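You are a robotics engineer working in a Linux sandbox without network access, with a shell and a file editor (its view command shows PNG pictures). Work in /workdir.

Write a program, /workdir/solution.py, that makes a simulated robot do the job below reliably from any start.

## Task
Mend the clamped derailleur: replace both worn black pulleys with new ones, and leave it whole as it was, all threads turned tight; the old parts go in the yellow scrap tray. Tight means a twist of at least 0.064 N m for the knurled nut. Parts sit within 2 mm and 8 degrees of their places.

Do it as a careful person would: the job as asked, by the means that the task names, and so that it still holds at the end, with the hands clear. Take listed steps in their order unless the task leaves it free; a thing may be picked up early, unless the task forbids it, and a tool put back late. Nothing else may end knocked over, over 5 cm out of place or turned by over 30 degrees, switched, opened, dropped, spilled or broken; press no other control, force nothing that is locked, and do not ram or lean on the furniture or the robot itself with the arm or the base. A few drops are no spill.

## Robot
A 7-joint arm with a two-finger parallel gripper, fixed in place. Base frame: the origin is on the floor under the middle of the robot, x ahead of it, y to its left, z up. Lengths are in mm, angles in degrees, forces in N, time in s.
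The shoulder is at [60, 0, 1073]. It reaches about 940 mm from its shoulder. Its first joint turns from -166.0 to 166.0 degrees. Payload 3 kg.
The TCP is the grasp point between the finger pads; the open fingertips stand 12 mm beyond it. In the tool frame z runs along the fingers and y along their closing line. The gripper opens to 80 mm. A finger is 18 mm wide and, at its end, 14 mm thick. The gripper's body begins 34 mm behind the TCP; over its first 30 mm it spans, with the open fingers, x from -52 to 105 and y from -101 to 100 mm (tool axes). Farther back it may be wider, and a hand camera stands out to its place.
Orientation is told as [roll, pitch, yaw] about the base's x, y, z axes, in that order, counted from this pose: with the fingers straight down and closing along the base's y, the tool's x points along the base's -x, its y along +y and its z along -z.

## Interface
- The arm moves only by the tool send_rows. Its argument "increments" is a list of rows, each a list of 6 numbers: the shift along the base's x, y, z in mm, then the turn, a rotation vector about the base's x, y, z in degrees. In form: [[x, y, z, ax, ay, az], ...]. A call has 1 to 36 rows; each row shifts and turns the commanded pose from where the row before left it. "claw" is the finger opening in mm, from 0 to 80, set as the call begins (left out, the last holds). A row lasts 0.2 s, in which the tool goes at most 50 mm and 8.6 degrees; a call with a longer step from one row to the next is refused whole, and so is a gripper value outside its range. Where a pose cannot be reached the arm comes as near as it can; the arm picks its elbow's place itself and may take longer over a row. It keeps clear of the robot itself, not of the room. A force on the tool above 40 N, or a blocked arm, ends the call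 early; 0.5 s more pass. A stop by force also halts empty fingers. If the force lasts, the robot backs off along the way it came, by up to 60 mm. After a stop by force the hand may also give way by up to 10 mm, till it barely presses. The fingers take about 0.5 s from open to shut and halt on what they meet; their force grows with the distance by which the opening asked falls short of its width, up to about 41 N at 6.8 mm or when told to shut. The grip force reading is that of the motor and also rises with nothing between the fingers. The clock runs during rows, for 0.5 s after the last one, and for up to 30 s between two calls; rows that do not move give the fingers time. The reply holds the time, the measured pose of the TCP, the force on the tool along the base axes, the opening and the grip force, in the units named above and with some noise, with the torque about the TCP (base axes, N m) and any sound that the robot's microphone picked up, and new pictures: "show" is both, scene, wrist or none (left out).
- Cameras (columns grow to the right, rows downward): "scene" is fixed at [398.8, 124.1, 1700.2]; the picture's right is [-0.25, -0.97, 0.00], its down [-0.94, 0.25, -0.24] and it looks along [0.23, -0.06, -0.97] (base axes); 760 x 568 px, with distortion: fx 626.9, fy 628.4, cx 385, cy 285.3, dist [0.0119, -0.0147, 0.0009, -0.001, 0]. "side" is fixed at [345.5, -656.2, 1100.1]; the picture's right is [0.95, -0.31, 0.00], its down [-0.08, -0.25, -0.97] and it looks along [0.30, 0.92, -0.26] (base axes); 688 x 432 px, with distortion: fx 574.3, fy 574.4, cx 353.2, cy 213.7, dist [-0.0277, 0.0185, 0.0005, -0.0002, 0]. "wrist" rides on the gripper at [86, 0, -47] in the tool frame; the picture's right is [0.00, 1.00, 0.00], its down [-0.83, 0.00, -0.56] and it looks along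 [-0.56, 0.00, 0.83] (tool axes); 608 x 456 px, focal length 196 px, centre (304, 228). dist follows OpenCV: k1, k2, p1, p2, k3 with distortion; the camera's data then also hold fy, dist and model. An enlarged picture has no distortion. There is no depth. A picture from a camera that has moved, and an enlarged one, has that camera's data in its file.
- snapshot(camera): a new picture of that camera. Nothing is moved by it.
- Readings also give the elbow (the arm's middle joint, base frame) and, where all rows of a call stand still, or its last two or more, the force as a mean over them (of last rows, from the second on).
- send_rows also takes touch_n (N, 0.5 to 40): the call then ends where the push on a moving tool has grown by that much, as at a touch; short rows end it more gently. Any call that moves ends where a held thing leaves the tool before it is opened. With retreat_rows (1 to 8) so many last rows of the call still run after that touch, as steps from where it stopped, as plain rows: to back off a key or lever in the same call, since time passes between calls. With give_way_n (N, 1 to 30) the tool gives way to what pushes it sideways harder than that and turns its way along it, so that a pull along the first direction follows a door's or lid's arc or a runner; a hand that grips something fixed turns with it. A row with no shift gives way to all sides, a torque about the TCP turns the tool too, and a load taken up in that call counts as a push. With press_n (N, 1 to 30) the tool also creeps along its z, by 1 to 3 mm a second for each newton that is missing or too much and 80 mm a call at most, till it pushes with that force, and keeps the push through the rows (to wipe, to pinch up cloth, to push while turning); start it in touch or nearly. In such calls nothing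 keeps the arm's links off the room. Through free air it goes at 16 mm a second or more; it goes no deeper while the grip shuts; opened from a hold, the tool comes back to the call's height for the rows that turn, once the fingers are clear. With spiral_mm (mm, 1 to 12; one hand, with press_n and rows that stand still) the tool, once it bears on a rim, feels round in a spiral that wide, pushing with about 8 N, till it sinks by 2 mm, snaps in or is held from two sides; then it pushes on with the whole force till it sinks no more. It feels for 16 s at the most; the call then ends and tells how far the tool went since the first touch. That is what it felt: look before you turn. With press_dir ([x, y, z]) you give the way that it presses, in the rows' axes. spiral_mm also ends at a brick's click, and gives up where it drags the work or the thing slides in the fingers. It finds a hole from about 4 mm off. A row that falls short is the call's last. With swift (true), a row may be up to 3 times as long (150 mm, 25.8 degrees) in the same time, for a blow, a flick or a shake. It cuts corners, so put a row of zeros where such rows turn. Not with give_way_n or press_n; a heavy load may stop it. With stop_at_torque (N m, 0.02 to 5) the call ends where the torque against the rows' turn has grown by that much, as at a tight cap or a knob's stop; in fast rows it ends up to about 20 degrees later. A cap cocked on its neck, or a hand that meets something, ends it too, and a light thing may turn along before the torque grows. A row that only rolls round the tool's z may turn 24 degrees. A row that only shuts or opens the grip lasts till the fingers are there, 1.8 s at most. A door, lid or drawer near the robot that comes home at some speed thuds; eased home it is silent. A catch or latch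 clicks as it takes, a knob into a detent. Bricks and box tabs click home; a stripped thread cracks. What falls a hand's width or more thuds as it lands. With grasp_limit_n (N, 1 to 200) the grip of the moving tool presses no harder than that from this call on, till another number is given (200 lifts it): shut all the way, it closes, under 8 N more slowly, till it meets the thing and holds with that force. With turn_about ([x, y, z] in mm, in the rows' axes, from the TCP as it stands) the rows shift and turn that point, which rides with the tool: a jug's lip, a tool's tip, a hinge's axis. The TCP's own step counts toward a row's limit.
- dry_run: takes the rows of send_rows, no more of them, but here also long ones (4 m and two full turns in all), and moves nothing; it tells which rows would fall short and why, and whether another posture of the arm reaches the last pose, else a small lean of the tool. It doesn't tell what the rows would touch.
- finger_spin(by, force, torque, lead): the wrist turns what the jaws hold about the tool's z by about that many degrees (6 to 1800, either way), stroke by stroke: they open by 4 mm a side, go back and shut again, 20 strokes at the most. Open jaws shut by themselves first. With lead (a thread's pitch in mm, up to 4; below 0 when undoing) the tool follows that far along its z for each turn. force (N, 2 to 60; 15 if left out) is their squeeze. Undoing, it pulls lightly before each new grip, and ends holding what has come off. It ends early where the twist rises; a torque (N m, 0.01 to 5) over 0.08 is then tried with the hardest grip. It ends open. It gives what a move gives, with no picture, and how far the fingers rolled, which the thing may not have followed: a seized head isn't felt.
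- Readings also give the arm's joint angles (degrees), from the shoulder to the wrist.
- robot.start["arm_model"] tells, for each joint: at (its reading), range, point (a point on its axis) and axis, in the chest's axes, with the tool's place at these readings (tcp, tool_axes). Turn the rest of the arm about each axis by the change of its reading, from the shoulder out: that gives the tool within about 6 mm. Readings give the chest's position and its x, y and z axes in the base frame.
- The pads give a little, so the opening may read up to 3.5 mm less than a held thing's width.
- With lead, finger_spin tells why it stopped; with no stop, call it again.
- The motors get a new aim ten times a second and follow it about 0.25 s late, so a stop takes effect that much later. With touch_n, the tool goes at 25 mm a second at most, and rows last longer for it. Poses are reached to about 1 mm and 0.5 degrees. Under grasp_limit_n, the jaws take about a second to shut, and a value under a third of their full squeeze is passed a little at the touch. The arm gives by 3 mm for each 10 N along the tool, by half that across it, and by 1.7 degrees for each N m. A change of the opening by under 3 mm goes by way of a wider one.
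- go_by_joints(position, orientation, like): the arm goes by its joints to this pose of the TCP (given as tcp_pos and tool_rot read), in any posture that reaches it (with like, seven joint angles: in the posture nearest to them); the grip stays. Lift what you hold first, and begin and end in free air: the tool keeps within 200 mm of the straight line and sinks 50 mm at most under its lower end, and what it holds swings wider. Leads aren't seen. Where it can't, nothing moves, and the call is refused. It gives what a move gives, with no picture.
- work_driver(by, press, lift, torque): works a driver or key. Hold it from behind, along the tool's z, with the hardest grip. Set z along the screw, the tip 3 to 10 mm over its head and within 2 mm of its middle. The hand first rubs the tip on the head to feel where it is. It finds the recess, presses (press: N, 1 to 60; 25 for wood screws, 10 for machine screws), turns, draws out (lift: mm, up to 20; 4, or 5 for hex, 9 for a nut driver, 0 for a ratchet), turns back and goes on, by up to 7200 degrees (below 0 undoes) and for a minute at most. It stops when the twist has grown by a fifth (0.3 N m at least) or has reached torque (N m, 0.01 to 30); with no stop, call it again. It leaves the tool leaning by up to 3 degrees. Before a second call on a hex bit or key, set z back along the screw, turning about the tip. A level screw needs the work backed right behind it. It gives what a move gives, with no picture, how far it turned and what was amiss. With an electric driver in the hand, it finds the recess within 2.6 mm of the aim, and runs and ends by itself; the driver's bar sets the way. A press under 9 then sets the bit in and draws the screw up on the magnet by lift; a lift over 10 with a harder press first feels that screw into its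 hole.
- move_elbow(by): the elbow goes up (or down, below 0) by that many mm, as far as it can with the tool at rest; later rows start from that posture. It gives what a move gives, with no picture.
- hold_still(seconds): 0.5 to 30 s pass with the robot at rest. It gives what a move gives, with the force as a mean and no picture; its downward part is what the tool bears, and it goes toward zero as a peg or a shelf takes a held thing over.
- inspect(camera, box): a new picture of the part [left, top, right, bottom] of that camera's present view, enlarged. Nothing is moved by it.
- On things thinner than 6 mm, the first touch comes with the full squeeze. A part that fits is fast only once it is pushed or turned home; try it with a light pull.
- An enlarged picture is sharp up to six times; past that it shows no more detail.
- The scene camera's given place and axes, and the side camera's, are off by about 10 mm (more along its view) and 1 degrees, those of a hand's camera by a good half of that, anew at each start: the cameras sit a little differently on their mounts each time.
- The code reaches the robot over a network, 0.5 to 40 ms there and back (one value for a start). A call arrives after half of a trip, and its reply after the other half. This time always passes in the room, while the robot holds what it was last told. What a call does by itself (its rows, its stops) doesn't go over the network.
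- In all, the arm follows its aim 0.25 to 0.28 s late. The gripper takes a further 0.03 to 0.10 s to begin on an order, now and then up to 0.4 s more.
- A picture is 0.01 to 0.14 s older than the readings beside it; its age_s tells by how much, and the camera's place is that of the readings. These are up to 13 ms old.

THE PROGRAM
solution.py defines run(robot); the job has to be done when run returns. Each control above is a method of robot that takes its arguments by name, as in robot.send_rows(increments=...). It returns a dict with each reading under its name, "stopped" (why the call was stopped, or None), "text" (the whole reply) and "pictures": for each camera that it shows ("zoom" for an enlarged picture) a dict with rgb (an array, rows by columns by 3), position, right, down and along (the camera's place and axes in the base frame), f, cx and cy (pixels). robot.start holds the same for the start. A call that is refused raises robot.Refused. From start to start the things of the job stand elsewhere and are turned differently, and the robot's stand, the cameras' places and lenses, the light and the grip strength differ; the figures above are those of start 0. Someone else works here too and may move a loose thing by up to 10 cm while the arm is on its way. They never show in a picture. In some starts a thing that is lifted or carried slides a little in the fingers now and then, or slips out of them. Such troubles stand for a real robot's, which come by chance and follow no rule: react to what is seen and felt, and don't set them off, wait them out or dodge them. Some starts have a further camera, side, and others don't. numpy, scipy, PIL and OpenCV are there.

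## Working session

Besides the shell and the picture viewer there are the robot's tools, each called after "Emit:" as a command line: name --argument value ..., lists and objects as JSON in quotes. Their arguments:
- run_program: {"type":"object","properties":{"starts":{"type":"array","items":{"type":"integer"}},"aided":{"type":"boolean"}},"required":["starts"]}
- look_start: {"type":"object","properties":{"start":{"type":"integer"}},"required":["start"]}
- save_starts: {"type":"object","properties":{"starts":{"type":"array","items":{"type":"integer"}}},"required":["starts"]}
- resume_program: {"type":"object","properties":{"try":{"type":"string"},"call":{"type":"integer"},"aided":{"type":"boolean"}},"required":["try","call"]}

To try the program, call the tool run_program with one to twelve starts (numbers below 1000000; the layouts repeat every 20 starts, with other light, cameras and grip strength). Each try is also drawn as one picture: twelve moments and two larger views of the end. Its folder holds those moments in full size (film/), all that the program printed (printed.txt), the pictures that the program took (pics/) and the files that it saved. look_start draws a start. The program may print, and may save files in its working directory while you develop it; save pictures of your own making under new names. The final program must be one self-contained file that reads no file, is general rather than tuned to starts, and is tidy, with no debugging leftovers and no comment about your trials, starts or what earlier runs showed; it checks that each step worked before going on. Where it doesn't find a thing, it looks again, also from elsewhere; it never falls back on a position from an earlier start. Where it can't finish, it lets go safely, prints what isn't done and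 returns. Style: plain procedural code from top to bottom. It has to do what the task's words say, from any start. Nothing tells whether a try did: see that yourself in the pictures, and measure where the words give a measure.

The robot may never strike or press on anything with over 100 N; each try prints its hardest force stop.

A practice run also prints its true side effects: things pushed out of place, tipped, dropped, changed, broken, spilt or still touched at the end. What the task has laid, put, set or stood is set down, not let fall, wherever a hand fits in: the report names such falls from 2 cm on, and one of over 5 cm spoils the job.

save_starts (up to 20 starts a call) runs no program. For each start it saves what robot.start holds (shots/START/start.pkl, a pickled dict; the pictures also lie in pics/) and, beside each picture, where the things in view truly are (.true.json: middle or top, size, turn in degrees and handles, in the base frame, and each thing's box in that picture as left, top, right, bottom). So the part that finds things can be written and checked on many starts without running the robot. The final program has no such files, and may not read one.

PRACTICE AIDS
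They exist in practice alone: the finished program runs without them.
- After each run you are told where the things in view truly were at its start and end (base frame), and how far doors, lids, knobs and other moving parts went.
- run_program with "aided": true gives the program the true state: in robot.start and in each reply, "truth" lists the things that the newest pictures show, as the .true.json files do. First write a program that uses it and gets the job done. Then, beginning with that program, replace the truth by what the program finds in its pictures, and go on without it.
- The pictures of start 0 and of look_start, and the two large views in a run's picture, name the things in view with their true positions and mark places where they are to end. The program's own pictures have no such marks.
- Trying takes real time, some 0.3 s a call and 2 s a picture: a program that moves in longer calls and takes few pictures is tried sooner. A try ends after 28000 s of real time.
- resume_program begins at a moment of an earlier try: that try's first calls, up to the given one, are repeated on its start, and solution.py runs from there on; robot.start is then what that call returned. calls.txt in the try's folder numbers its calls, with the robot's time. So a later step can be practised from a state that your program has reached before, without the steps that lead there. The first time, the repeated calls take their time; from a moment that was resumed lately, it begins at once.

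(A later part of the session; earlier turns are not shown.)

```bash
cd /workdir && ls && wc -l src/*.py && cat build.sh && cat src/a_head.py src/b_shapes.py
```

```text
__pycache__
bak
body.py
build.sh
dev.py
devlib.py
dr.py
e1.py
ed.py
ev.py
harness.py
mont.py
nutdata.pkl
ok.py
pics
runs
seg.py
shots
solution.py
src
start0
t1.py
t10.py
t11.py
t12.py
t13.py
t14.py
t15.py
t16.py
t17.py
t18.py
t19.py
t2.py
t20.py
t21.py
t22.py
t23.py
t24.py
t25.py
t26.py
t27.py
t28.py
t29.py
t3.py
t30.py
t31.py
t32.py
t33.py
t4.py
t5.py
t6.py
t7.py
t8.py
t9.py
vis.py
   48 src/a_head.py
  100 src/b_shapes.py
  168 src/c_vision.py
   98 src/d_arm.py
  101 src/e_rig.py
  163 src/f_room.py
   55 src/g_find.py
  280 src/h_handle.py
   99 src/i_thread.py
   89 src/j_job.py
   16 src/z_test.py
 1217 total
#!/bin/bash
cd /workdir
if [ "$1" = final ]; then cat src/[a-y]_*.py > solution.py; elif [ "$1" = test ]; then cat src/[a-y]_*.py src/z_test.py harness.py > solution.py; else cat src/[a-y]_*.py harness.py > solution.py; fi
python3 -m py_compile solution.py && wc -l solution.py
"""Replace both worn pulleys of the clamped derailleur.

Lengths are in mm and angles in degrees. A pose is a pair (position, 3x3 axes) in the base frame.
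The hand's own axes equal the base's while it points down with no turn. A part's origin is the
middle of the face that it rests on.
"""
import cv2
import numpy as np
from scipy.optimize import least_squares
from scipy.spatial import cKDTree
from scipy.spatial.transform import Rotation

UP = np.array([0.0, 0.0, 1.0])
STILL = [0.0] * 6

# The derailleur: half the distance between its studs, and heights over the bench.
STUD = 36.0
SIDES = (('left', STUD), ('right', -STUD))
PULLEY_SEAT = 43.0
PLATE_SEAT = 51.0
NUT_SEAT = 53.0
STUD_TOP = 61.0
NUT_HEIGHT = 10.0
PITCH = 0.8
FIRM = 0.12             # N m: the twist asked of a nut, well over the 0.064 that counts as tight

TRAY_INSIDE = (41.0, 66.0)
TRAY_FLOOR = 4.0
TRAY_HEIGHT = 26.0

SHOULDER = np.array([60.0, 0.0, 1073.0])
FINGERTIP = 12.5        # how far the fingers reach beyond the TCP
WRIST = 207.0           # how far the wrist is behind it
PLAY = 14.0             # how much wider than a part the jaws open, where there is room
TRAVEL = 92.0           # height of the TCP over the bench on its way
USUAL_BENCH = 740.0     # a first guess of the bench's height, for aiming the cameras

now = {}                # what is known at present: the last reply, the calibration, the places of things


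class Failed(Exception):
    """The job cannot go on."""


class Dropped(Exception):
    """The held part has left the fingers."""


# ---------------------------------------------------------------- shapes of the parts

def turn(yaw, pitch=0.0, roll=0.0):
    return Rotation.from_euler('xyz', [roll, pitch, yaw], degrees=True).as_matrix()


def heading(axes):
    return np.degrees(np.arctan2(axes[1, 0], axes[0, 0]))


def slant(axes):
    return np.degrees(np.arccos(np.clip(axes[2, 2], -1, 1)))


def apart(a, b):
    return np.hypot(a[0] - b[0], a[1] - b[1])


def ring(radius, centre=0.0, corners=48):
    return centre + radius * np.exp(2j * np.pi * np.arange(corners) / corners)


def edge(corners, z, count, lower=False):
    """Rows of point, tangent and face normal along a level outline, given anticlockwise as complex numbers."""
    loop = np.append(corners, corners[0])
    run = np.append(0, np.cumsum(np.abs(np.diff(loop))))
    at = (np.arange(count) + 0.5) * run[-1] / count
    point = np.interp(at, run, loop)
    way = np.diff(loop)[np.searchsorted(run, at) - 1]
    way /= np.abs(way)
    zero = np.zeros(count)
    face = [way.imag, -way.real, zero] if lower else [zero, zero, zero + 1]
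    return np.column_stack([point.real, point.imag, zero + z, way.real, way.imag, zero] + face)


def mirrored(quarter):
    half = np.append(quarter, -np.conj(quarter[::-1]))
    return np.append(half, -half)


def pulley_edges(flank):
    """flank: radius and angle of the corners of half a tooth, from its tip to the bottom of the gap."""
    half = np.array([radius * np.exp(1j * np.radians(angle)) for radius, angle in flank])
    teeth = np.outer(ring(1, corners=11), np.append(np.conj(half[::-1]), half)).ravel()
    holes = [edge(ring(1.75, -centre), 5.5, 8) for centre in ring(14.3, corners=11)]
    return np.vstack(holes + [edge(teeth, 5.5, 176), edge(teeth, 2.5, 110, lower=True),
                              edge(ring(11.0), 8, 60), edge(ring(3.15), 8, 20)])


def plate_edges():
    end = STUD + 15 * np.exp(1j * np.radians(np.linspace(0, 124, 10)))
    outline = mirrored(np.append(end, 14 + 9j))
    return np.vstack([edge(outline, 2, 170), edge(outline, 0, 90, lower=True),
                      edge(ring(2.85, STUD), 2, 30), edge(ring(2.85, -STUD), 2, 30)])


def nut_edges():
    return np.vstack([edge(ring(7.5), NUT_HEIGHT, 70), edge(ring(2.87), NUT_HEIGHT, 50),
                      edge(ring(7.45), 0.15, 50, lower=True)])


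def lying_nut_edges():
    rims = np.vstack([edge(ring(7.35), z, 60, lower=True) for z in (-5, 5)])
    ribs = [[7.4 * p.real, 7.4 * p.imag, z, 0, 0, 1, p.real, p.imag, 0]
            for p in ring(1, corners=24) for z in (-3.5, -1.2, 1.2, 3.5)]
    rows = np.vstack([rims, ribs]).reshape(-1, 3, 3) @ turn(0, 90).T
    rows[:, 0, 2] += 7.4
    return rows.reshape(-1, 9)


def tray_rim(across, along, radius):
    return mirrored(along - radius + 1j * (across - radius) + radius * np.exp(1j * np.linspace(0, np.pi / 2, 5)))


def spots(points, z):
    return np.column_stack([np.real(points), np.imag(points), np.full(len(points), z)])


# edges: what a camera sees of the part; period: the turn after which it looks the same;
# patch and colour: points on it, and the ranges of its chroma there against that of the bench;
# size: its radius; grip: the height of the TCP over its origin; below: how far the fingers may reach past it;
# widths: what the jaws read on it, and on its ends if it is long; sure: the score from which it counts as seen.
NUT = dict(name='knurled nut', edges=nut_edges(), period=0, size=7.5, grip=13.7, below=0, widths=[14.0],
           sure=0.36, patch=spots(ring(5.2, corners=12), NUT_HEIGHT), colour=((-0.2, 0.5), (0.25, 3.0)))
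LYING_NUT = dict(NUT, edges=lying_nut_edges(), period=180, widths=[14.0, NUT_HEIGHT], sure=0.29,
                 patch=spots(ring(3.5, corners=12), 13.5))
PLATE = dict(name='cage plate', edges=plate_edges(), period=180, size=51, grip=15.4, below=0, widths=[12.8, 24.8],
             sure=0.36, patch=spots(np.append(ring(11, STUD, 8), ring(11, -STUD, 8)), 2),
             colour=((-0.3, 0.12), (-0.45, 0.1)))
OLD = dict(name='worn black pulley', period=360 / 11, size=24.5, grip=12.8, below=3.5, widths=[47.7],
           edges=pulley_edges([(24.4, 0.1), (20.6, 3.0), (18.9, 6.3), (18.2, 16.3)]),
           sure=0.36, patch=spots(ring(17, corners=11), 5.5), colour=((-0.3, 0.3), (-0.45, 0.4)))
NEW = dict(OLD, name='new red pulley', colour=((0.35, 3.0), (-0.8, 0.6)),
           edges=pulley_edges([(24.4, 2.1), (22.5, 4.8), (19.9, 8.4), (18.8, 12.0), (18.4, 16.3)]))
TRAY = dict(name='yellow scrap tray', period=180, size=80, sure=0.36,
            edges=np.vstack([edge(tray_rim(*rim), TRAY_HEIGHT, 200) for rim in ((44.2, 69.2, 7), (42.2, 67.2, 5))]),
            walls=np.vstack([edge(tray_rim(*rim), TRAY_HEIGHT, 160) for rim in ((*TRAY_INSIDE, 4), (45, 70, 7))]),
            patch=spots(tray_rim(34, 58, 12), 4), colour=((-0.2, 0.35), (0.1, 3.0)))
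```

```bash
cd /workdir && cat src/c_vision.py src/d_arm.py
```

```text
# ---------------------------------------------------------------- pictures

def make_view(picture, mount=np.zeros(6)):
    """A picture with its camera's pose, corrected by mount: a shift and a turn in the camera's axes."""
    left, _, right = np.linalg.svd(np.column_stack([picture['right'], picture['down'], picture['along']]))
    axes = left @ right
    return dict(picture, raw=picture, fields={}, at=picture['position'] + axes @ mount[:3],
                axes=axes @ Rotation.from_rotvec(mount[3:6], degrees=True).as_matrix())


def project(view, points):
    seen = (np.asarray(points, float) - view['at']) @ view['axes']
    depth = np.maximum(seen[..., 2], 1e-3)
    x, y = seen[..., 0] / depth, seen[..., 1] / depth
    if view.get('dist') is not None:
        k1, k2, p1, p2, k3 = view['dist']
        r2 = np.minimum(x * x + y * y, 1.5)
        bend = 1 + k1 * r2 + k2 * r2 ** 2 + k3 * r2 ** 3
        x, y = x * bend + 2 * p1 * x * y + p2 * (r2 + 2 * x * x), y * bend + 2 * p2 * x * y + p1 * (r2 + 2 * y * y)
    return np.stack([view['cx'] + view['f'] * x - 0.5, view['cy'] + view.get('fy', view['f']) * y - 0.5], -1)


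def sample(view, points):
    """The colours at a grid of points; black outside the picture."""
    pixels = np.clip(project(view, points), -1e4, 1e4).astype(np.float32)
    return cv2.remap(view['rgb'], pixels, None, cv2.INTER_LINEAR)


def level_grid(centre, cells, step):
    along = np.arange(-cells, cells + 1) * step
    x, y = np.meshgrid(along, along)
    return np.stack([x, y, 0 * x], -1) + centre


def chroma(rgb):
    """log(red / green) and log(green / blue), which do not change with the brightness."""
    return -np.diff(np.log(rgb.astype(np.float32) + 6), axis=-1)


def edge_field(rgb, blur):
    """The direction of the edge at each pixel as a vector of twice its angle, of length near 1 where it is clear."""
    smooth = cv2.GaussianBlur(np.log(rgb.astype(np.float32) + 20), (0, 0), blur)
    dx = cv2.Sobel(smooth, cv2.CV_32F, 1, 0, scale=blur / 8)
    dy = cv2.Sobel(smooth, cv2.CV_32F, 0, 1, scale=blur / 8)
    xx, yy, xy = (dx * dx).sum(-1), (dy * dy).sum(-1), (dx * dy).sum(-1)
    strength = np.sqrt(xx + yy)
    return np.dstack([yy - xx, -2 * xy]) / (strength * (strength + 0.05) + 1e-9)[..., None]


def facing(edges, pose, view):
    """The edges of a part at this pose that face the camera."""
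    eye = (view['at'] - pose[0]) @ pose[1]
    return edges[((eye - edges[:, :3]) * edges[:, 6:]).sum(1) > 0]


def has_colour(part, pose, view):
    colour = np.median(chroma(sample(view, [part['patch'] @ pose[1].T + pose[0]]))[0], 0) - now['bench colour']
    return all(low < value < high for value, (low, high) in zip(colour, part['colour']))


def agreement(view, edges, positions, axes, blur):
    """For each of many poses, how well the picture's edges run along those of the part (1 at the best)."""
    pixels = round(max(1.0, blur * view['f'] / np.linalg.norm(positions[0] - view['at'])) * 2) / 2
    if pixels not in view['fields']:
        view['fields'][pixels] = edge_field(view['rgb'], pixels)
    axes = (view['axes'].T @ axes).astype(np.float32)
    edges = edges.astype(np.float32)
    seen = axes @ edges[:, :3].T + ((positions - view['at']) @ view['axes']).astype(np.float32)[..., None]
    way = axes @ edges[:, 3:6].T
    x, y = seen[:, 0] / seen[:, 2], seen[:, 1] / seen[:, 2]
    dx, dy = way[:, 0] - x * way[:, 2], way[:, 1] - y * way[:, 2]
    field = cv2.remap(view['fields'][pixels], np.float32(view['cx'] - 0.5 + view['f'] * x),
                      np.float32(view['cy'] - 0.5 + view['f'] * y), cv2.INTER_LINEAR)
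    return ((field[..., 0] * (dx * dx - dy * dy) + field[..., 1] * 2 * dx * dy) / (dx * dx + dy * dy + 1e-9)).mean(1)


def sight_axes(view, point):
    """Axes whose z runs along the line of sight to a point."""
    ray = (point - view['at']) / np.linalg.norm(point - view['at'])
    side = np.cross(view['axes'][:, 1], ray)
    side /= np.linalg.norm(side)
    return np.column_stack([side, np.cross(ray, side), ray])


def fit(part, views, pose, across, along, tilt, upright=False):
    """Refine a pose on the edges in the views; gives the pose and its score.

    It may be off by about so many mm across and along the first view's line of sight (with upright: the vertical),
    and by tilt degrees.
    """
    frame = np.eye(3) if upright else sight_axes(views[0], pose[0])
    spread = np.array([across, across, along, tilt, tilt, tilt]) + 1e-3
    middle = part['edges'][:, :3].mean(0)
    pivot = pose[0] + pose[1] @ middle
    edges = [facing(part['edges'], pose, view) for view in views]
    chance = np.random.default_rng(0)
    mean, cover = np.zeros(6), np.eye(6)
    for blur in np.repeat([0.8, 0.4, 0.2, 0.12], 5):
        draws = np.vstack([mean, chance.multivariate_normal(mean, cover, 300)])
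        axes = Rotation.from_rotvec(draws[:, 3:] * spread[3:] @ frame.T, degrees=True).as_matrix() @ pose[1]
        positions = pivot + draws[:, :3] * spread[:3] @ frame.T - axes @ middle
        scores = np.mean([agreement(view, e, positions, axes, blur) for view, e in zip(views, edges)], 0)
        best = draws[np.argsort(0.002 * (draws ** 2).sum(1) - scores)[:30]]
        cover = 0.25 * cover + (best - mean).T @ (best - mean) / len(best)
        mean = best.mean(0)
    return (positions[0], axes[0]), scores[0]


def scan(part, view, near, reach, yaws=None, keep=4):
    """The best places for a level part within reach of near, at near's height, as (score, pose)."""
    step = max(0.25, reach / 200, part['size'] / 70, 0.8 * np.linalg.norm(near - view['at']) / view['f'])
    if yaws is None:
        yaws = np.arange(0, part['period'] or 1, np.degrees(3 * step / part['size']))
    top = near + UP * np.median(part['edges'][:, 2])
    inner, outer = int((part['size'] + 12) / step), int(reach / step) + 1
    field = edge_field(sample(view, level_grid(top, inner + outer, step)), 1.3)
    maps = []
    for yaw in yaws:
        edges = facing(part['edges'], (near, turn(yaw)), view)
        rays = edges[:, :3] @ turn(yaw).T + near - view['at']
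        flat = view['at'] + rays * (top[2] - view['at'][2]) / rays[:, 2:] - top
        way = edges[:, 3:6] @ turn(yaw).T
        way = way - rays * way[:, 2:] / rays[:, 2:]
        angle = 2 * np.arctan2(way[:, 1], way[:, 0])
        cell = np.clip(np.rint(flat / step).astype(int) + inner, 0, 2 * inner)
        stamp = np.zeros((2 * inner + 1, 2 * inner + 1, 2), np.float32)
        np.add.at(stamp, (cell[:, 1], cell[:, 0]), np.column_stack([np.cos(angle), np.sin(angle)]) / len(edges))
        maps.append(cv2.matchTemplate(field, stamp, cv2.TM_CCORR))
    score, which = np.max(maps, 0), np.argmax(maps, 0)
    places = level_grid(near, outer, step)
    found = []
    for _ in range(keep):
        cell = np.unravel_index(np.argmax(score), score.shape)
        found.append((score[cell], (places[cell], turn(yaws[which[cell]]))))
        score[np.linalg.norm(places - places[cell], axis=-1) < 0.4 * part['size']] = -1
    return found


def spot_cage(view, near, reach):
    """The derailleur by its colours: two brass spots on a grey plate, over a blue base, with nothing red around.

    Gives the point midway between the nuts' tops and the heading in which the base extends, or None.
    """
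    tops, ground = (level_grid(near - UP * drop, int(reach / 2), 2.0) for drop in (0, NUT_SEAT))
    seen = sample(view, tops).any(-1) & sample(view, ground).any(-1)
    if not seen.any():
        return None
    usual = np.median(chroma(sample(view, ground))[seen], 0)
    high, low = ((chroma(sample(view, grid)) - usual) * seen[..., None] for grid in (tops, ground))
    brass = cv2.GaussianBlur(high[..., 1], (0, 0), 2) - cv2.GaussianBlur(high[..., 1], (0, 0), 5)
    peaks = (brass == cv2.dilate(brass, np.ones((9, 9)))) & (brass > 0.05)
    places, strengths = tops[peaks], np.minimum(brass[peaks], 0.12)
    blue, red = ground[low.sum(-1) < -0.3], tops[high[..., 0] > 0.5]
    misfit = np.abs(np.linalg.norm(places[:, None] - places, axis=-1) - 2 * STUD) / 12
    best, found = 0.02, None
    for i, j in zip(*np.nonzero(misfit < 1)):
        middle, left = (places[i] + places[j]) / 2, places[i] - places[j]
        axes = turn(np.degrees(np.arctan2(-left[0], left[1])))
        base = (np.abs((blue - middle) @ axes - [35, 0, 0]) < 60).all(1).sum() / 60 ** 2
        teeth = (np.abs((red - middle) @ axes) < [25, 55, 1]).all(1).sum() / (25 * 55)
        plate = sample(view, [middle + np.outer(np.linspace(-0.28, 0.28, 9), left)])
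        grey = np.mean(np.abs(chroma(plate) - usual + 0.09).max(-1) < 0.13)
        score = min(strengths[i], strengths[j]) * (base - 10 * teeth) * grey * (1 - misfit[i, j] ** 2)
        if score > best:
            best, found = score, (middle, heading(axes))
    return found


# ---------------------------------------------------------------- the arm

def tcp():
    return np.array(now['reply']['tcp_pos'], float)


def azimuth(point):
    return np.degrees(np.arctan2(point[1], point[0]))


def angles():
    """The hand's yaw, pitch and roll; the last joint tells which full turn the yaw is in."""
    roll, pitch, yaw = now['reply']['tool_rot']
    rough = azimuth(tcp()) - now['reply']['joint angles'][6]
    return np.array([yaw + 360 * round((rough - yaw) / 360), pitch, roll])


def hand():
    return tcp(), turn(*angles())


def level(yaw):
    return np.array([yaw, 0.0, 0.0])


def can_turn_to(yaw, point):
    return -112 < yaw - azimuth(point) < 190


def elbow_side():
    """How far the elbow stands to the left of the upright plane through the shoulder and the hand."""
    return ((now['reply']['elbow'] - SHOULDER) @ turn(azimuth(tcp() - SHOULDER)))[1]


def swing_elbow(way):
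    """Move the elbow a step to the left (way 1) or to the right (way -1); the hand stays."""
    reply = now['reply']
    like = reply['joint angles'] + way * np.array([12.0, 0, -20, 0, 10, 0, -6])
    now['reply'] = now['robot'].go_by_joints(position=reply['tcp_pos'], orientation=reply['tool_rot'],
                                             like=like.tolist())


def send(rows, **options):
    now['reply'] = reply = now['robot'].send_rows(increments=np.asarray(rows, float).tolist(), **options)
    if now['carried'] and reply['grip_width'] < 4:
        now['carried'] = None
        raise Dropped
    return reply


def move(point, aim=None, step=35, **options):
    """A straight move of the TCP, the hand turning to the angles aim. False if a touch ended it."""
    if aim is not None:
        now['aim'] = np.asarray(aim, float)
    start, shift = angles(), point - tcp()
    count = int(max(np.linalg.norm(shift) / step, np.abs(now['aim'] - start).sum() / 8.4)) + 1
    axes = Rotation.from_matrix([turn(*between) for between in np.linspace(start, now['aim'], count + 1)])
    rows = np.column_stack([np.tile(shift / count, (count, 1)), (axes[1:] * axes[:-1].inv()).as_rotvec(degrees=True)])
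    return not any(send(rows[first:first + 36], **options)['stopped'] for first in range(0, count, 36))


def rise(by, **options):
    return move(tcp() + UP * by, **options)


def settle(point, within=0.35):
    """Work off what a move has left over, unless the hand meets something."""
    for _ in range(4):
        rest = point - tcp()
        if np.linalg.norm(rest * [1, 1, 0.7]) <= within or not move(tcp() + 0.8 * rest, touch_n=5):
            return


def open_to(width):
    now['carried'] = None
    send([STILL], claw=min(80.0, float(width)))


def rolls(by, lift=0.0):
    count = int(abs(by) / 23.5) + 1
    return [[0, 0, lift / count, 0, 0, by / count]] * count


def look(point, half):
    """A picture of the hand's camera, at rest, enlarged to half mm on each side of point."""
    send([STILL])
    position, axes = hand()
    camera = dict(now['camera'], position=position + axes @ now['camera']['position'],
                  **{name: axes @ now['camera'][name] for name in ('right', 'down', 'along')})
    view = make_view(camera, now['mount'])
    size = np.array(camera['rgb'].shape[1::-1])
    span = np.minimum(size / 2, half * view['f'] / np.linalg.norm(point - view['at']) * size / size[1])
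    middle = np.clip(project(view, point), span, size - span)
    reply = now['robot'].inspect(camera='wrist', box=[int(v) for v in np.append(middle - span, middle + span)])
    zoom = reply['pictures']['zoom']
    return make_view(dict(camera, **{name: zoom[name] for name in ('rgb', 'f', 'cx', 'cy')}), now['mount'])
```

```bash
cd /workdir && cat src/e_rig.py src/f_room.py src/g_find.py
```

```text
# ---------------------------------------------------------------- finding the derailleur

def on_cage(ahead, left, height):
    """A point in the derailleur's own axes: from the middle of its cage, and over the bench."""
    return now['cage'] + turn(now['heading']) @ [ahead, left, height]


def set_cage(nut_tops, yaw):
    now['cage'], now['heading'] = nut_tops - UP * (NUT_SEAT + NUT_HEIGHT), yaw


def over_bench(point, height):
    return np.array([point[0], point[1], now['cage'][2] + height])


def find_derailleur():
    """Spot it with the fixed camera, then confirm it from above with the hand's camera."""
    home = tcp()
    guess = np.array([400, 0, USUAL_BENCH + NUT_SEAT + NUT_HEIGHT])
    for swing in (None, -35, -70, 20):
        if swing is not None:
            move(np.append(tcp()[:2], home[2]))
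            aside = turn(azimuth(home) + swing) @ [380, 0, home[2]]
            move(aside, level(np.clip(0, azimuth(aside) - 90, azimuth(aside) + 90)), touch_n=10)
            send([STILL])
        found = None
        for camera in ('scene', 'wrist'):
            found = found or spot_cage(make_view(now['robot'].snapshot(camera=camera)['pictures'][camera]), guess, 900)
        if found and np.hypot(*found[0][:2]) < 900:
            set_cage(*found)
            middle = azimuth(found[0])
            move(on_cage(0, 0, 210), level(np.clip(now['heading'], middle - 60, middle + 60)), claw=30)
            found = spot_cage(look(found[0], 150), found[0], 120)
            if found:
                return set_cage(*found)
    raise Failed('the derailleur was not found')


def nut_pixels(view, reach):
    """Where the tops of the nuts show in the picture, by side."""
    top = dict(NUT, edges=NUT['edges'][NUT['edges'][:, 2] > 0])
    seen = []
    for side in (STUD, -STUD):
        rough = scan(top, view, on_cage(0, side, NUT_SEAT), reach)[0][1]
        pose, score = fit(top, [view], rough, 0.5, 1, 0)
        if score > 0.3:
            seen.append((view['raw'], side, project(view, pose[0] + UP * NUT_HEIGHT)))
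    return seen


def adjust(sightings, height, doubt):
    """Solve for the camera's mount and the cage's place that explain the sightings; gives their misses in mm."""
    def misses(x):
        rows = []
        for picture, side, pixel in sightings:
            view, top = make_view(picture, x[:6]), x[6:9] + turn(x[9]) @ [0, side, 0]
            rows.append((project(view, top) - pixel) * np.linalg.norm(top - view['at']) / view['f'])
        return np.concatenate(rows + [x[:3] * 0.02, x[3:6] * 0.15, [(x[8] - height) * 0.15 / doubt]])

    start = np.concatenate([now['mount'], on_cage(0, 0, NUT_SEAT + NUT_HEIGHT), [now['heading']]])
    result = least_squares(misses, start, loss='soft_l1', f_scale=0.15)
    now['mount'] = result.x[:6]
    set_cage(result.x[6:9], result.x[9])
    return np.linalg.norm(result.fun[:-7].reshape(-1, 2), axis=1)


def feel_nut_top():
    """The height of the nuts' tops, by a light touch with the shut fingers."""
    above = on_cage(0, -STUD, NUT_SEAT + NUT_HEIGHT + FINGERTIP + 8)
    move(above + UP * 20, level(now['heading'] + 90), claw=0)
    move(above, step=10, touch_n=4)
    if move(above - UP * 16, step=2, touch_n=3):
        raise Failed('the nut was not felt where it was seen')
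    send([STILL] * 3, press_n=4)
    height = tcp()[2] - FINGERTIP
    rise(30)
    return height


def calibrate():
    """Look at the nuts from all round, to learn both where the cage is and how the camera sits on the hand."""
    for _ in range(2):
        views, sightings = [], []
        height = on_cage(0, 0, NUT_SEAT + NUT_HEIGHT)[2]
        for ahead, left, up, yaw, pitch in ((30, 0, 170, 0, 0), (0, 0, 110, 0, 0), (0, 20, 130, -70, 0),
                                            (0, 0, 100, -80, 0), (0, 0, 120, 30, -15), (0, 0, 110, 45, 22),
                                            (0, 0, 100, 170, 0), (0, -30, 130, 130, 0), (0, 0, 100, 90, 0)):
            move(on_cage(ahead, left, up), [now['heading'] + yaw, pitch, 0], claw=50)
            views.append(look(on_cage(0, 0, NUT_SEAT + NUT_HEIGHT), 55))
            sightings += nut_pixels(views[-1], 16)
            if sightings:
                adjust(sightings, height, 20)
        sightings = [seen for view in views for seen in nut_pixels(make_view(view['raw'], now['mount']), 2)]
        if len(sightings) >= 12 and np.median(adjust(sightings, height, 20)) < 0.4:
            adjust(sightings, feel_nut_top(), 0.1)
            return
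        now['mount'] = np.zeros(6)
        find_derailleur()
    raise Failed('the nuts of the derailleur could not be measured')


# ---------------------------------------------------------------- room for the hand

def tidy(mask, operation, cells):
    return cv2.morphologyEx(mask.astype(np.uint8), operation, np.ones((cells, cells))) > 0


def blobs(mask, least):
    """The connected parts of a mask with at least so many cells, the largest first."""
    count, labels = cv2.connectedComponents(mask.astype(np.uint8), connectivity=4)
    parts = sorted((labels == label for label in range(1, count)), key=np.count_nonzero, reverse=True)
    return [part for part in parts if part.sum() >= least]


def survey():
    """Map the free bench and what stands on and around it; note roughly where the tray and the new pulleys are."""
    move(on_cage(-110, 0, 280), level(now['heading']), claw=0)
    view = look(on_cage(0, 0, 0), 1000)
    grid = level_grid(on_cage(-40, 0, 0), 130, 3.0)
    ahead, left, _ = np.moveaxis((grid - now['cage']) @ turn(now['heading']), -1, 0)
    rgb = sample(view, grid)
    seen = tidy(rgb.any(-1), cv2.MORPH_ERODE, 5)
    front = seen & (np.abs(ahead + 150) < 100) & (np.abs(left) < 180)
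    colour = chroma(cv2.GaussianBlur(rgb, (0, 0), 1))
    usual = now['bench colour'] = np.median(colour[front], 0)
    terms = np.dstack([seen, ahead, left, ahead * left])
    for _ in range(3):
        off = colour - usual
        plain = tidy(seen & (np.abs(off).max(-1) < 0.05) & (np.abs(off.sum(-1)) < 0.055), cv2.MORPH_OPEN, 5)
        bench = max(blobs(plain, 1), key=lambda part: (part & front).sum(), default=None)
        if bench is None:
            raise Failed('no free bench was seen')
        usual = terms @ np.linalg.lstsq(terms[bench], colour[bench], rcond=None)[0]
    colour = off

    cage = (np.abs(ahead - 35) < 85) & (np.abs(left) < 85)
    yellow = blobs(tidy(colour[..., 1] > 0.3, cv2.MORPH_CLOSE, 5) & seen, 500)[:1]
    red = blobs(tidy(colour[..., 0] > 0.5, cv2.MORPH_CLOSE, 9) & seen, 110)[:2]
    board = np.zeros_like(bench)
    if red:
        ends = [grid[part].mean(0) for part in red]
        line = np.abs((grid - np.mean(ends, 0)) @ turn(azimuth(ends[-1] - ends[0])))
        board = (line[..., 0] < 68) & (line[..., 1] < 150) & seen & ~bench
    tray = tidy(yellow[0], cv2.MORPH_DILATE, 9) if yellow else np.zeros_like(bench)
    other = tidy(seen & ~(bench | cage | board | tray), cv2.MORPH_OPEN, 7)
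    walls = tidy(other & (colour.sum(-1) < 0.06), cv2.MORPH_OPEN, 7)
    base = (np.abs(ahead - 35) < 60) & (np.abs(left) < 60)
    heights = np.select([walls, other, base, board & ~tray], [1000, 120, 7, 12], 0)
    heights[1::2], heights[:, 1::2] = 0, 0
    links = [(0, side * STUD, STUD_TOP) for side in (1, -1)]
    links += [(p.real, p.imag, PULLEY_SEAT) for side in (-1, 0, 1) for p in ring(15, side * STUD * 1j, 10)]
    links += [(p.real, p.imag, 55) for middle in np.linspace(24 + 22j, 60 - 28j, 5) for p in ring(11, middle, 8)]
    now['fixed'] = np.vstack([(grid + heights[..., None] * UP)[heights > 0], [on_cage(*link) for link in links]])
    now['walls'] = cKDTree(grid[walls][:, :2])
    now['taken'] = grid[tidy(bench, cv2.MORPH_DILATE, 3) & ~bench]
    now['free'] = grid[::3, ::3][bench[::3, ::3]]

    for keys, part, masks, height in ((['tray'], TRAY, yellow, 0), (['left new', 'right new'], NEW, red, 18)):
        places = [grid[mask].mean(0) for mask in masks] + [on_cage(-60, 0, 0)] * 2
        for key, place in zip(keys, places):
            towards = (view['at'] - place) * (height + 12) / (view['at'] - place)[2]
            now['things'][key] = part, (over_bench(place + towards, height), np.eye(3))


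def obstacles(but=None):
    """The tops of all that the hand must keep clear of."""
    tops = [part.get('walls', part['edges'])[::2, :3] @ pose[1].T + pose[0]
            for key, (part, pose) in now['things'].items() if key not in (but, now['carried'])]
    return np.vstack(tops + [now['fixed']])


def arm_gap(point, aim, side):
    """The gap between the walls and the wrist or the forearm, which bulges to the left; side is the elbow's."""
    wrist = point + turn(*aim)[:, 2] * WRIST
    bulge = wrist + turn(azimuth(point - SHOULDER) - side / 7.3) @ [-88, 80, 0]
    return (now['walls'].query([wrist[:2], bulge[:2]])[0] - [55, 50]).min()


def cramp(point, aim):
    """How much too near the shoulder the wrist comes; a hand that leans out from there runs a joint to its end."""
    return max(0.0, 340 - apart(point + turn(*aim)[:, 2] * WRIST, SHOULDER))


def clearance(tops, point, aim, opening):
    """The least gap between the hand and these tops, or the arm and a wall; a gap at the fingers counts fourfold."""
    tops = tops[(np.abs(tops[:, :2] - point[:2]).max(1) < 170) & (tops[:, 2] > point[2] - FINGERTIP + 1.5)] - point
    tops[:, 2] = np.minimum(tops[:, 2], 150)
    x, y, z = (tops @ turn(*aim)).T
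    least = min(50.0, arm_gap(point, aim, -100))
    for back, front, right, left, bottom, weight in (
            (9, 9, opening / 2 + 15, opening / 2 + 15, -50, 4),     # fingertips
            (11, 11, opening / 2 + 26, opening / 2 + 26, 19, 4),    # knuckles
            (32, 32, 101, 101, 34, 1),                              # body
            (105, 52, 18, 18, 34, 1),                               # camera
            (45, 80, 80, 45, 95, 1)):                               # wrist
        gaps = np.max([-back - x, x - front, -right - y, y - left, bottom - z], 0)
        least = min(least, weight * gaps.min(initial=50))
    return least


def mind_elbow(point, aim):
    """Set the elbow for a move to point: turning the hand makes it wander, the other way round."""
    by = aim[0] - now['aim'][0]
    for _ in range(4):
        side = elbow_side() - min(0.4 * by, 0.7 * by)
        if arm_gap(point, aim, side) < 8 and elbow_side() > -140:
            swing_elbow(-1)
        elif max(side, elbow_side()) < -100 and min(arm_gap(at, aim, -30) for at in (point, tcp())) > 20:
            swing_elbow(1)
        else:
            return


def travel(point, aim):
    """Go up, across and down to a point, turning the hand where there is room for that."""
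    height = max(point[2], now['cage'][2] + TRAVEL)
    if tcp()[2] < height - 3:
        rise(height - tcp()[2], step=15)
    old, aim, tops = now['aim'], np.asarray(aim, float), obstacles()
    here, there, middle = tcp(), np.append(point[:2], height), np.append(on_cage(-60, 0, 0)[:2], height)

    def merit(legs):
        poses = np.array([np.append(here, old)] + [np.append(*leg) for leg in legs])
        gap = min(clearance(tops, pose[:3], pose[3:], now['reply']['grip_width'])
                  for a, b in zip(poses, poses[1:]) for pose in np.linspace(a, b, 12))
        return min(gap, 15) - len(legs)

    legs = max([[(there, aim)], [(here, aim), (there, aim)], [(there, old), (there, aim)],
                [(middle, old), (middle, aim), (there, aim)]], key=merit)
    for leg in legs + [(point, aim)] * bool(point[2] < height - 1):
        if leg[0][2] >= height:
            mind_elbow(*leg)
        if not move(*leg, step=25 if now['carried'] else 35):
            raise Failed('the way of the hand was blocked')


def hover(point, height):
    """Bring the camera over a point, as near as the hand has room."""
    tops = obstacles()
    for share in np.linspace(0, 1, 9):
        spot = over_bench(point + (on_cage(-60, 0, 0) - point) * share, height)
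        aim = level(np.clip(now['aim'][0], azimuth(spot) - 110, azimuth(spot) + 185))
        if np.hypot(*spot[:2]) < 840 and clearance(tops, spot, aim, 60) > 12:
            break
    travel(spot, aim)


def free_spot(part, aims):
    """A place on the bare bench near the derailleur, and one of these aims, with room to set the part down."""
    tops, places, choices = obstacles(), now['free'], []
    nearest = cKDTree(np.vstack([tops, now['taken']])[:, :2])
    for aim in aims:
        outline = part['edges'][::15, :3] @ turn(aim[0] + heading(now['grip'][1])).T
        room = nearest.query((places[:, None] + outline)[..., :2])[0].min(1)
        merits = np.minimum(room, 35) - 0.08 * apart(places.T, on_cage(-130, 0, 0))
        for i in np.argsort(-merits)[:400]:
            if room[i] > 8 and can_turn_to(aim[0], places[i]):
                gap = clearance(tops, places[i] + UP * part['grip'], aim, part['widths'][0] + PLAY)
                choices.append((merits[i] + min(gap, 20) - 0.3 * cramp(places[i], aim), places[i], aim))
    if not choices:
        raise Failed('there is no room on the bench for the ' + part['name'])
    return max(choices, key=lambda choice: choice[0])[1:]


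# ---------------------------------------------------------------- finding loose parts

def is_another(key, pose, view):
    """Whether what shows at this pose is the other part of the same kind."""
    part = now['things'][key][0]
    ray = sight_axes(view, pose[0] + UP * 5)[:, 2]
    return any(np.linalg.norm(np.cross(place[0] - pose[0], ray)) < 0.3 * part['size'] + 4
               for name, (other, place) in now['things'].items() if name != key and other['name'] == part['name'])


def candidates(key, view, near, reach, heights):
    """What could be this part in the picture, the likeliest first, as (shape, pose)."""
    part = now['things'][key][0]
    shapes = (NUT, LYING_NUT) if part['name'] == NUT['name'] else (part,)
    found = [(score, shape, pose) for shape in shapes for height in heights
             for score, pose in scan(shape, view, over_bench(near, height), reach)
             if score > 0.17 and has_colour(shape, pose, view) and not is_another(key, pose, view)]
    return [entry[1:] for entry in sorted(found, key=lambda entry: -entry[0])]


def look_closely(key, near, reach):
    """Note the part's pose if it is within reach of near; gives the picture that shows it."""
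    hover(near, max(TRAVEL, near[2] - now['cage'][2] + 2 * now['things'][key][0]['size']))
    view = look(near + UP * 5, now['things'][key][0]['size'] + reach + 8)
    fits = [(fit(shape, [view], pose, 1, 4, 4), shape)
            for shape, pose in candidates(key, view, near, reach, [near[2] - now['cage'][2]])[:2]]
    if fits:
        (pose, score), shape = max(fits, key=lambda entry: entry[0][1])
        if score > shape['sure']:
            now['things'][key] = shape, pose
            return view
    return None


def find(key):
    """Look for a part where it was last, then from higher up around there, then all over the bench."""
    part, (last, _) = now['things'][key]
    view = look_closely(key, last, 25 if part is TRAY else 14)
    if view:
        return view
    around = [on_cage(ahead, left, 0) for ahead in (-230, -70, 90) for left in (-170, 0, 150)]
    for middle in [last] + sorted(around, key=lambda point: apart(point, last)):
        hover(middle, 190)
        wide = look(over_bench(middle, 10), 125 + part['size'])
        tried = []
        for shape, pose in candidates(key, wide, middle, 120, [0] if part is TRAY else [2, 16, 50]):
            if len(tried) < 3 and all(apart(pose[0], other) > 15 for other in tried):
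                tried.append(pose[0])
                pose, score = fit(shape, [wide], pose, 1, 12, 6)
                view = score > 0.25 and look_closely(key, pose[0], 20)
                if view:
                    return view
    raise Failed('the ' + part['name'] + ' was not found')
```

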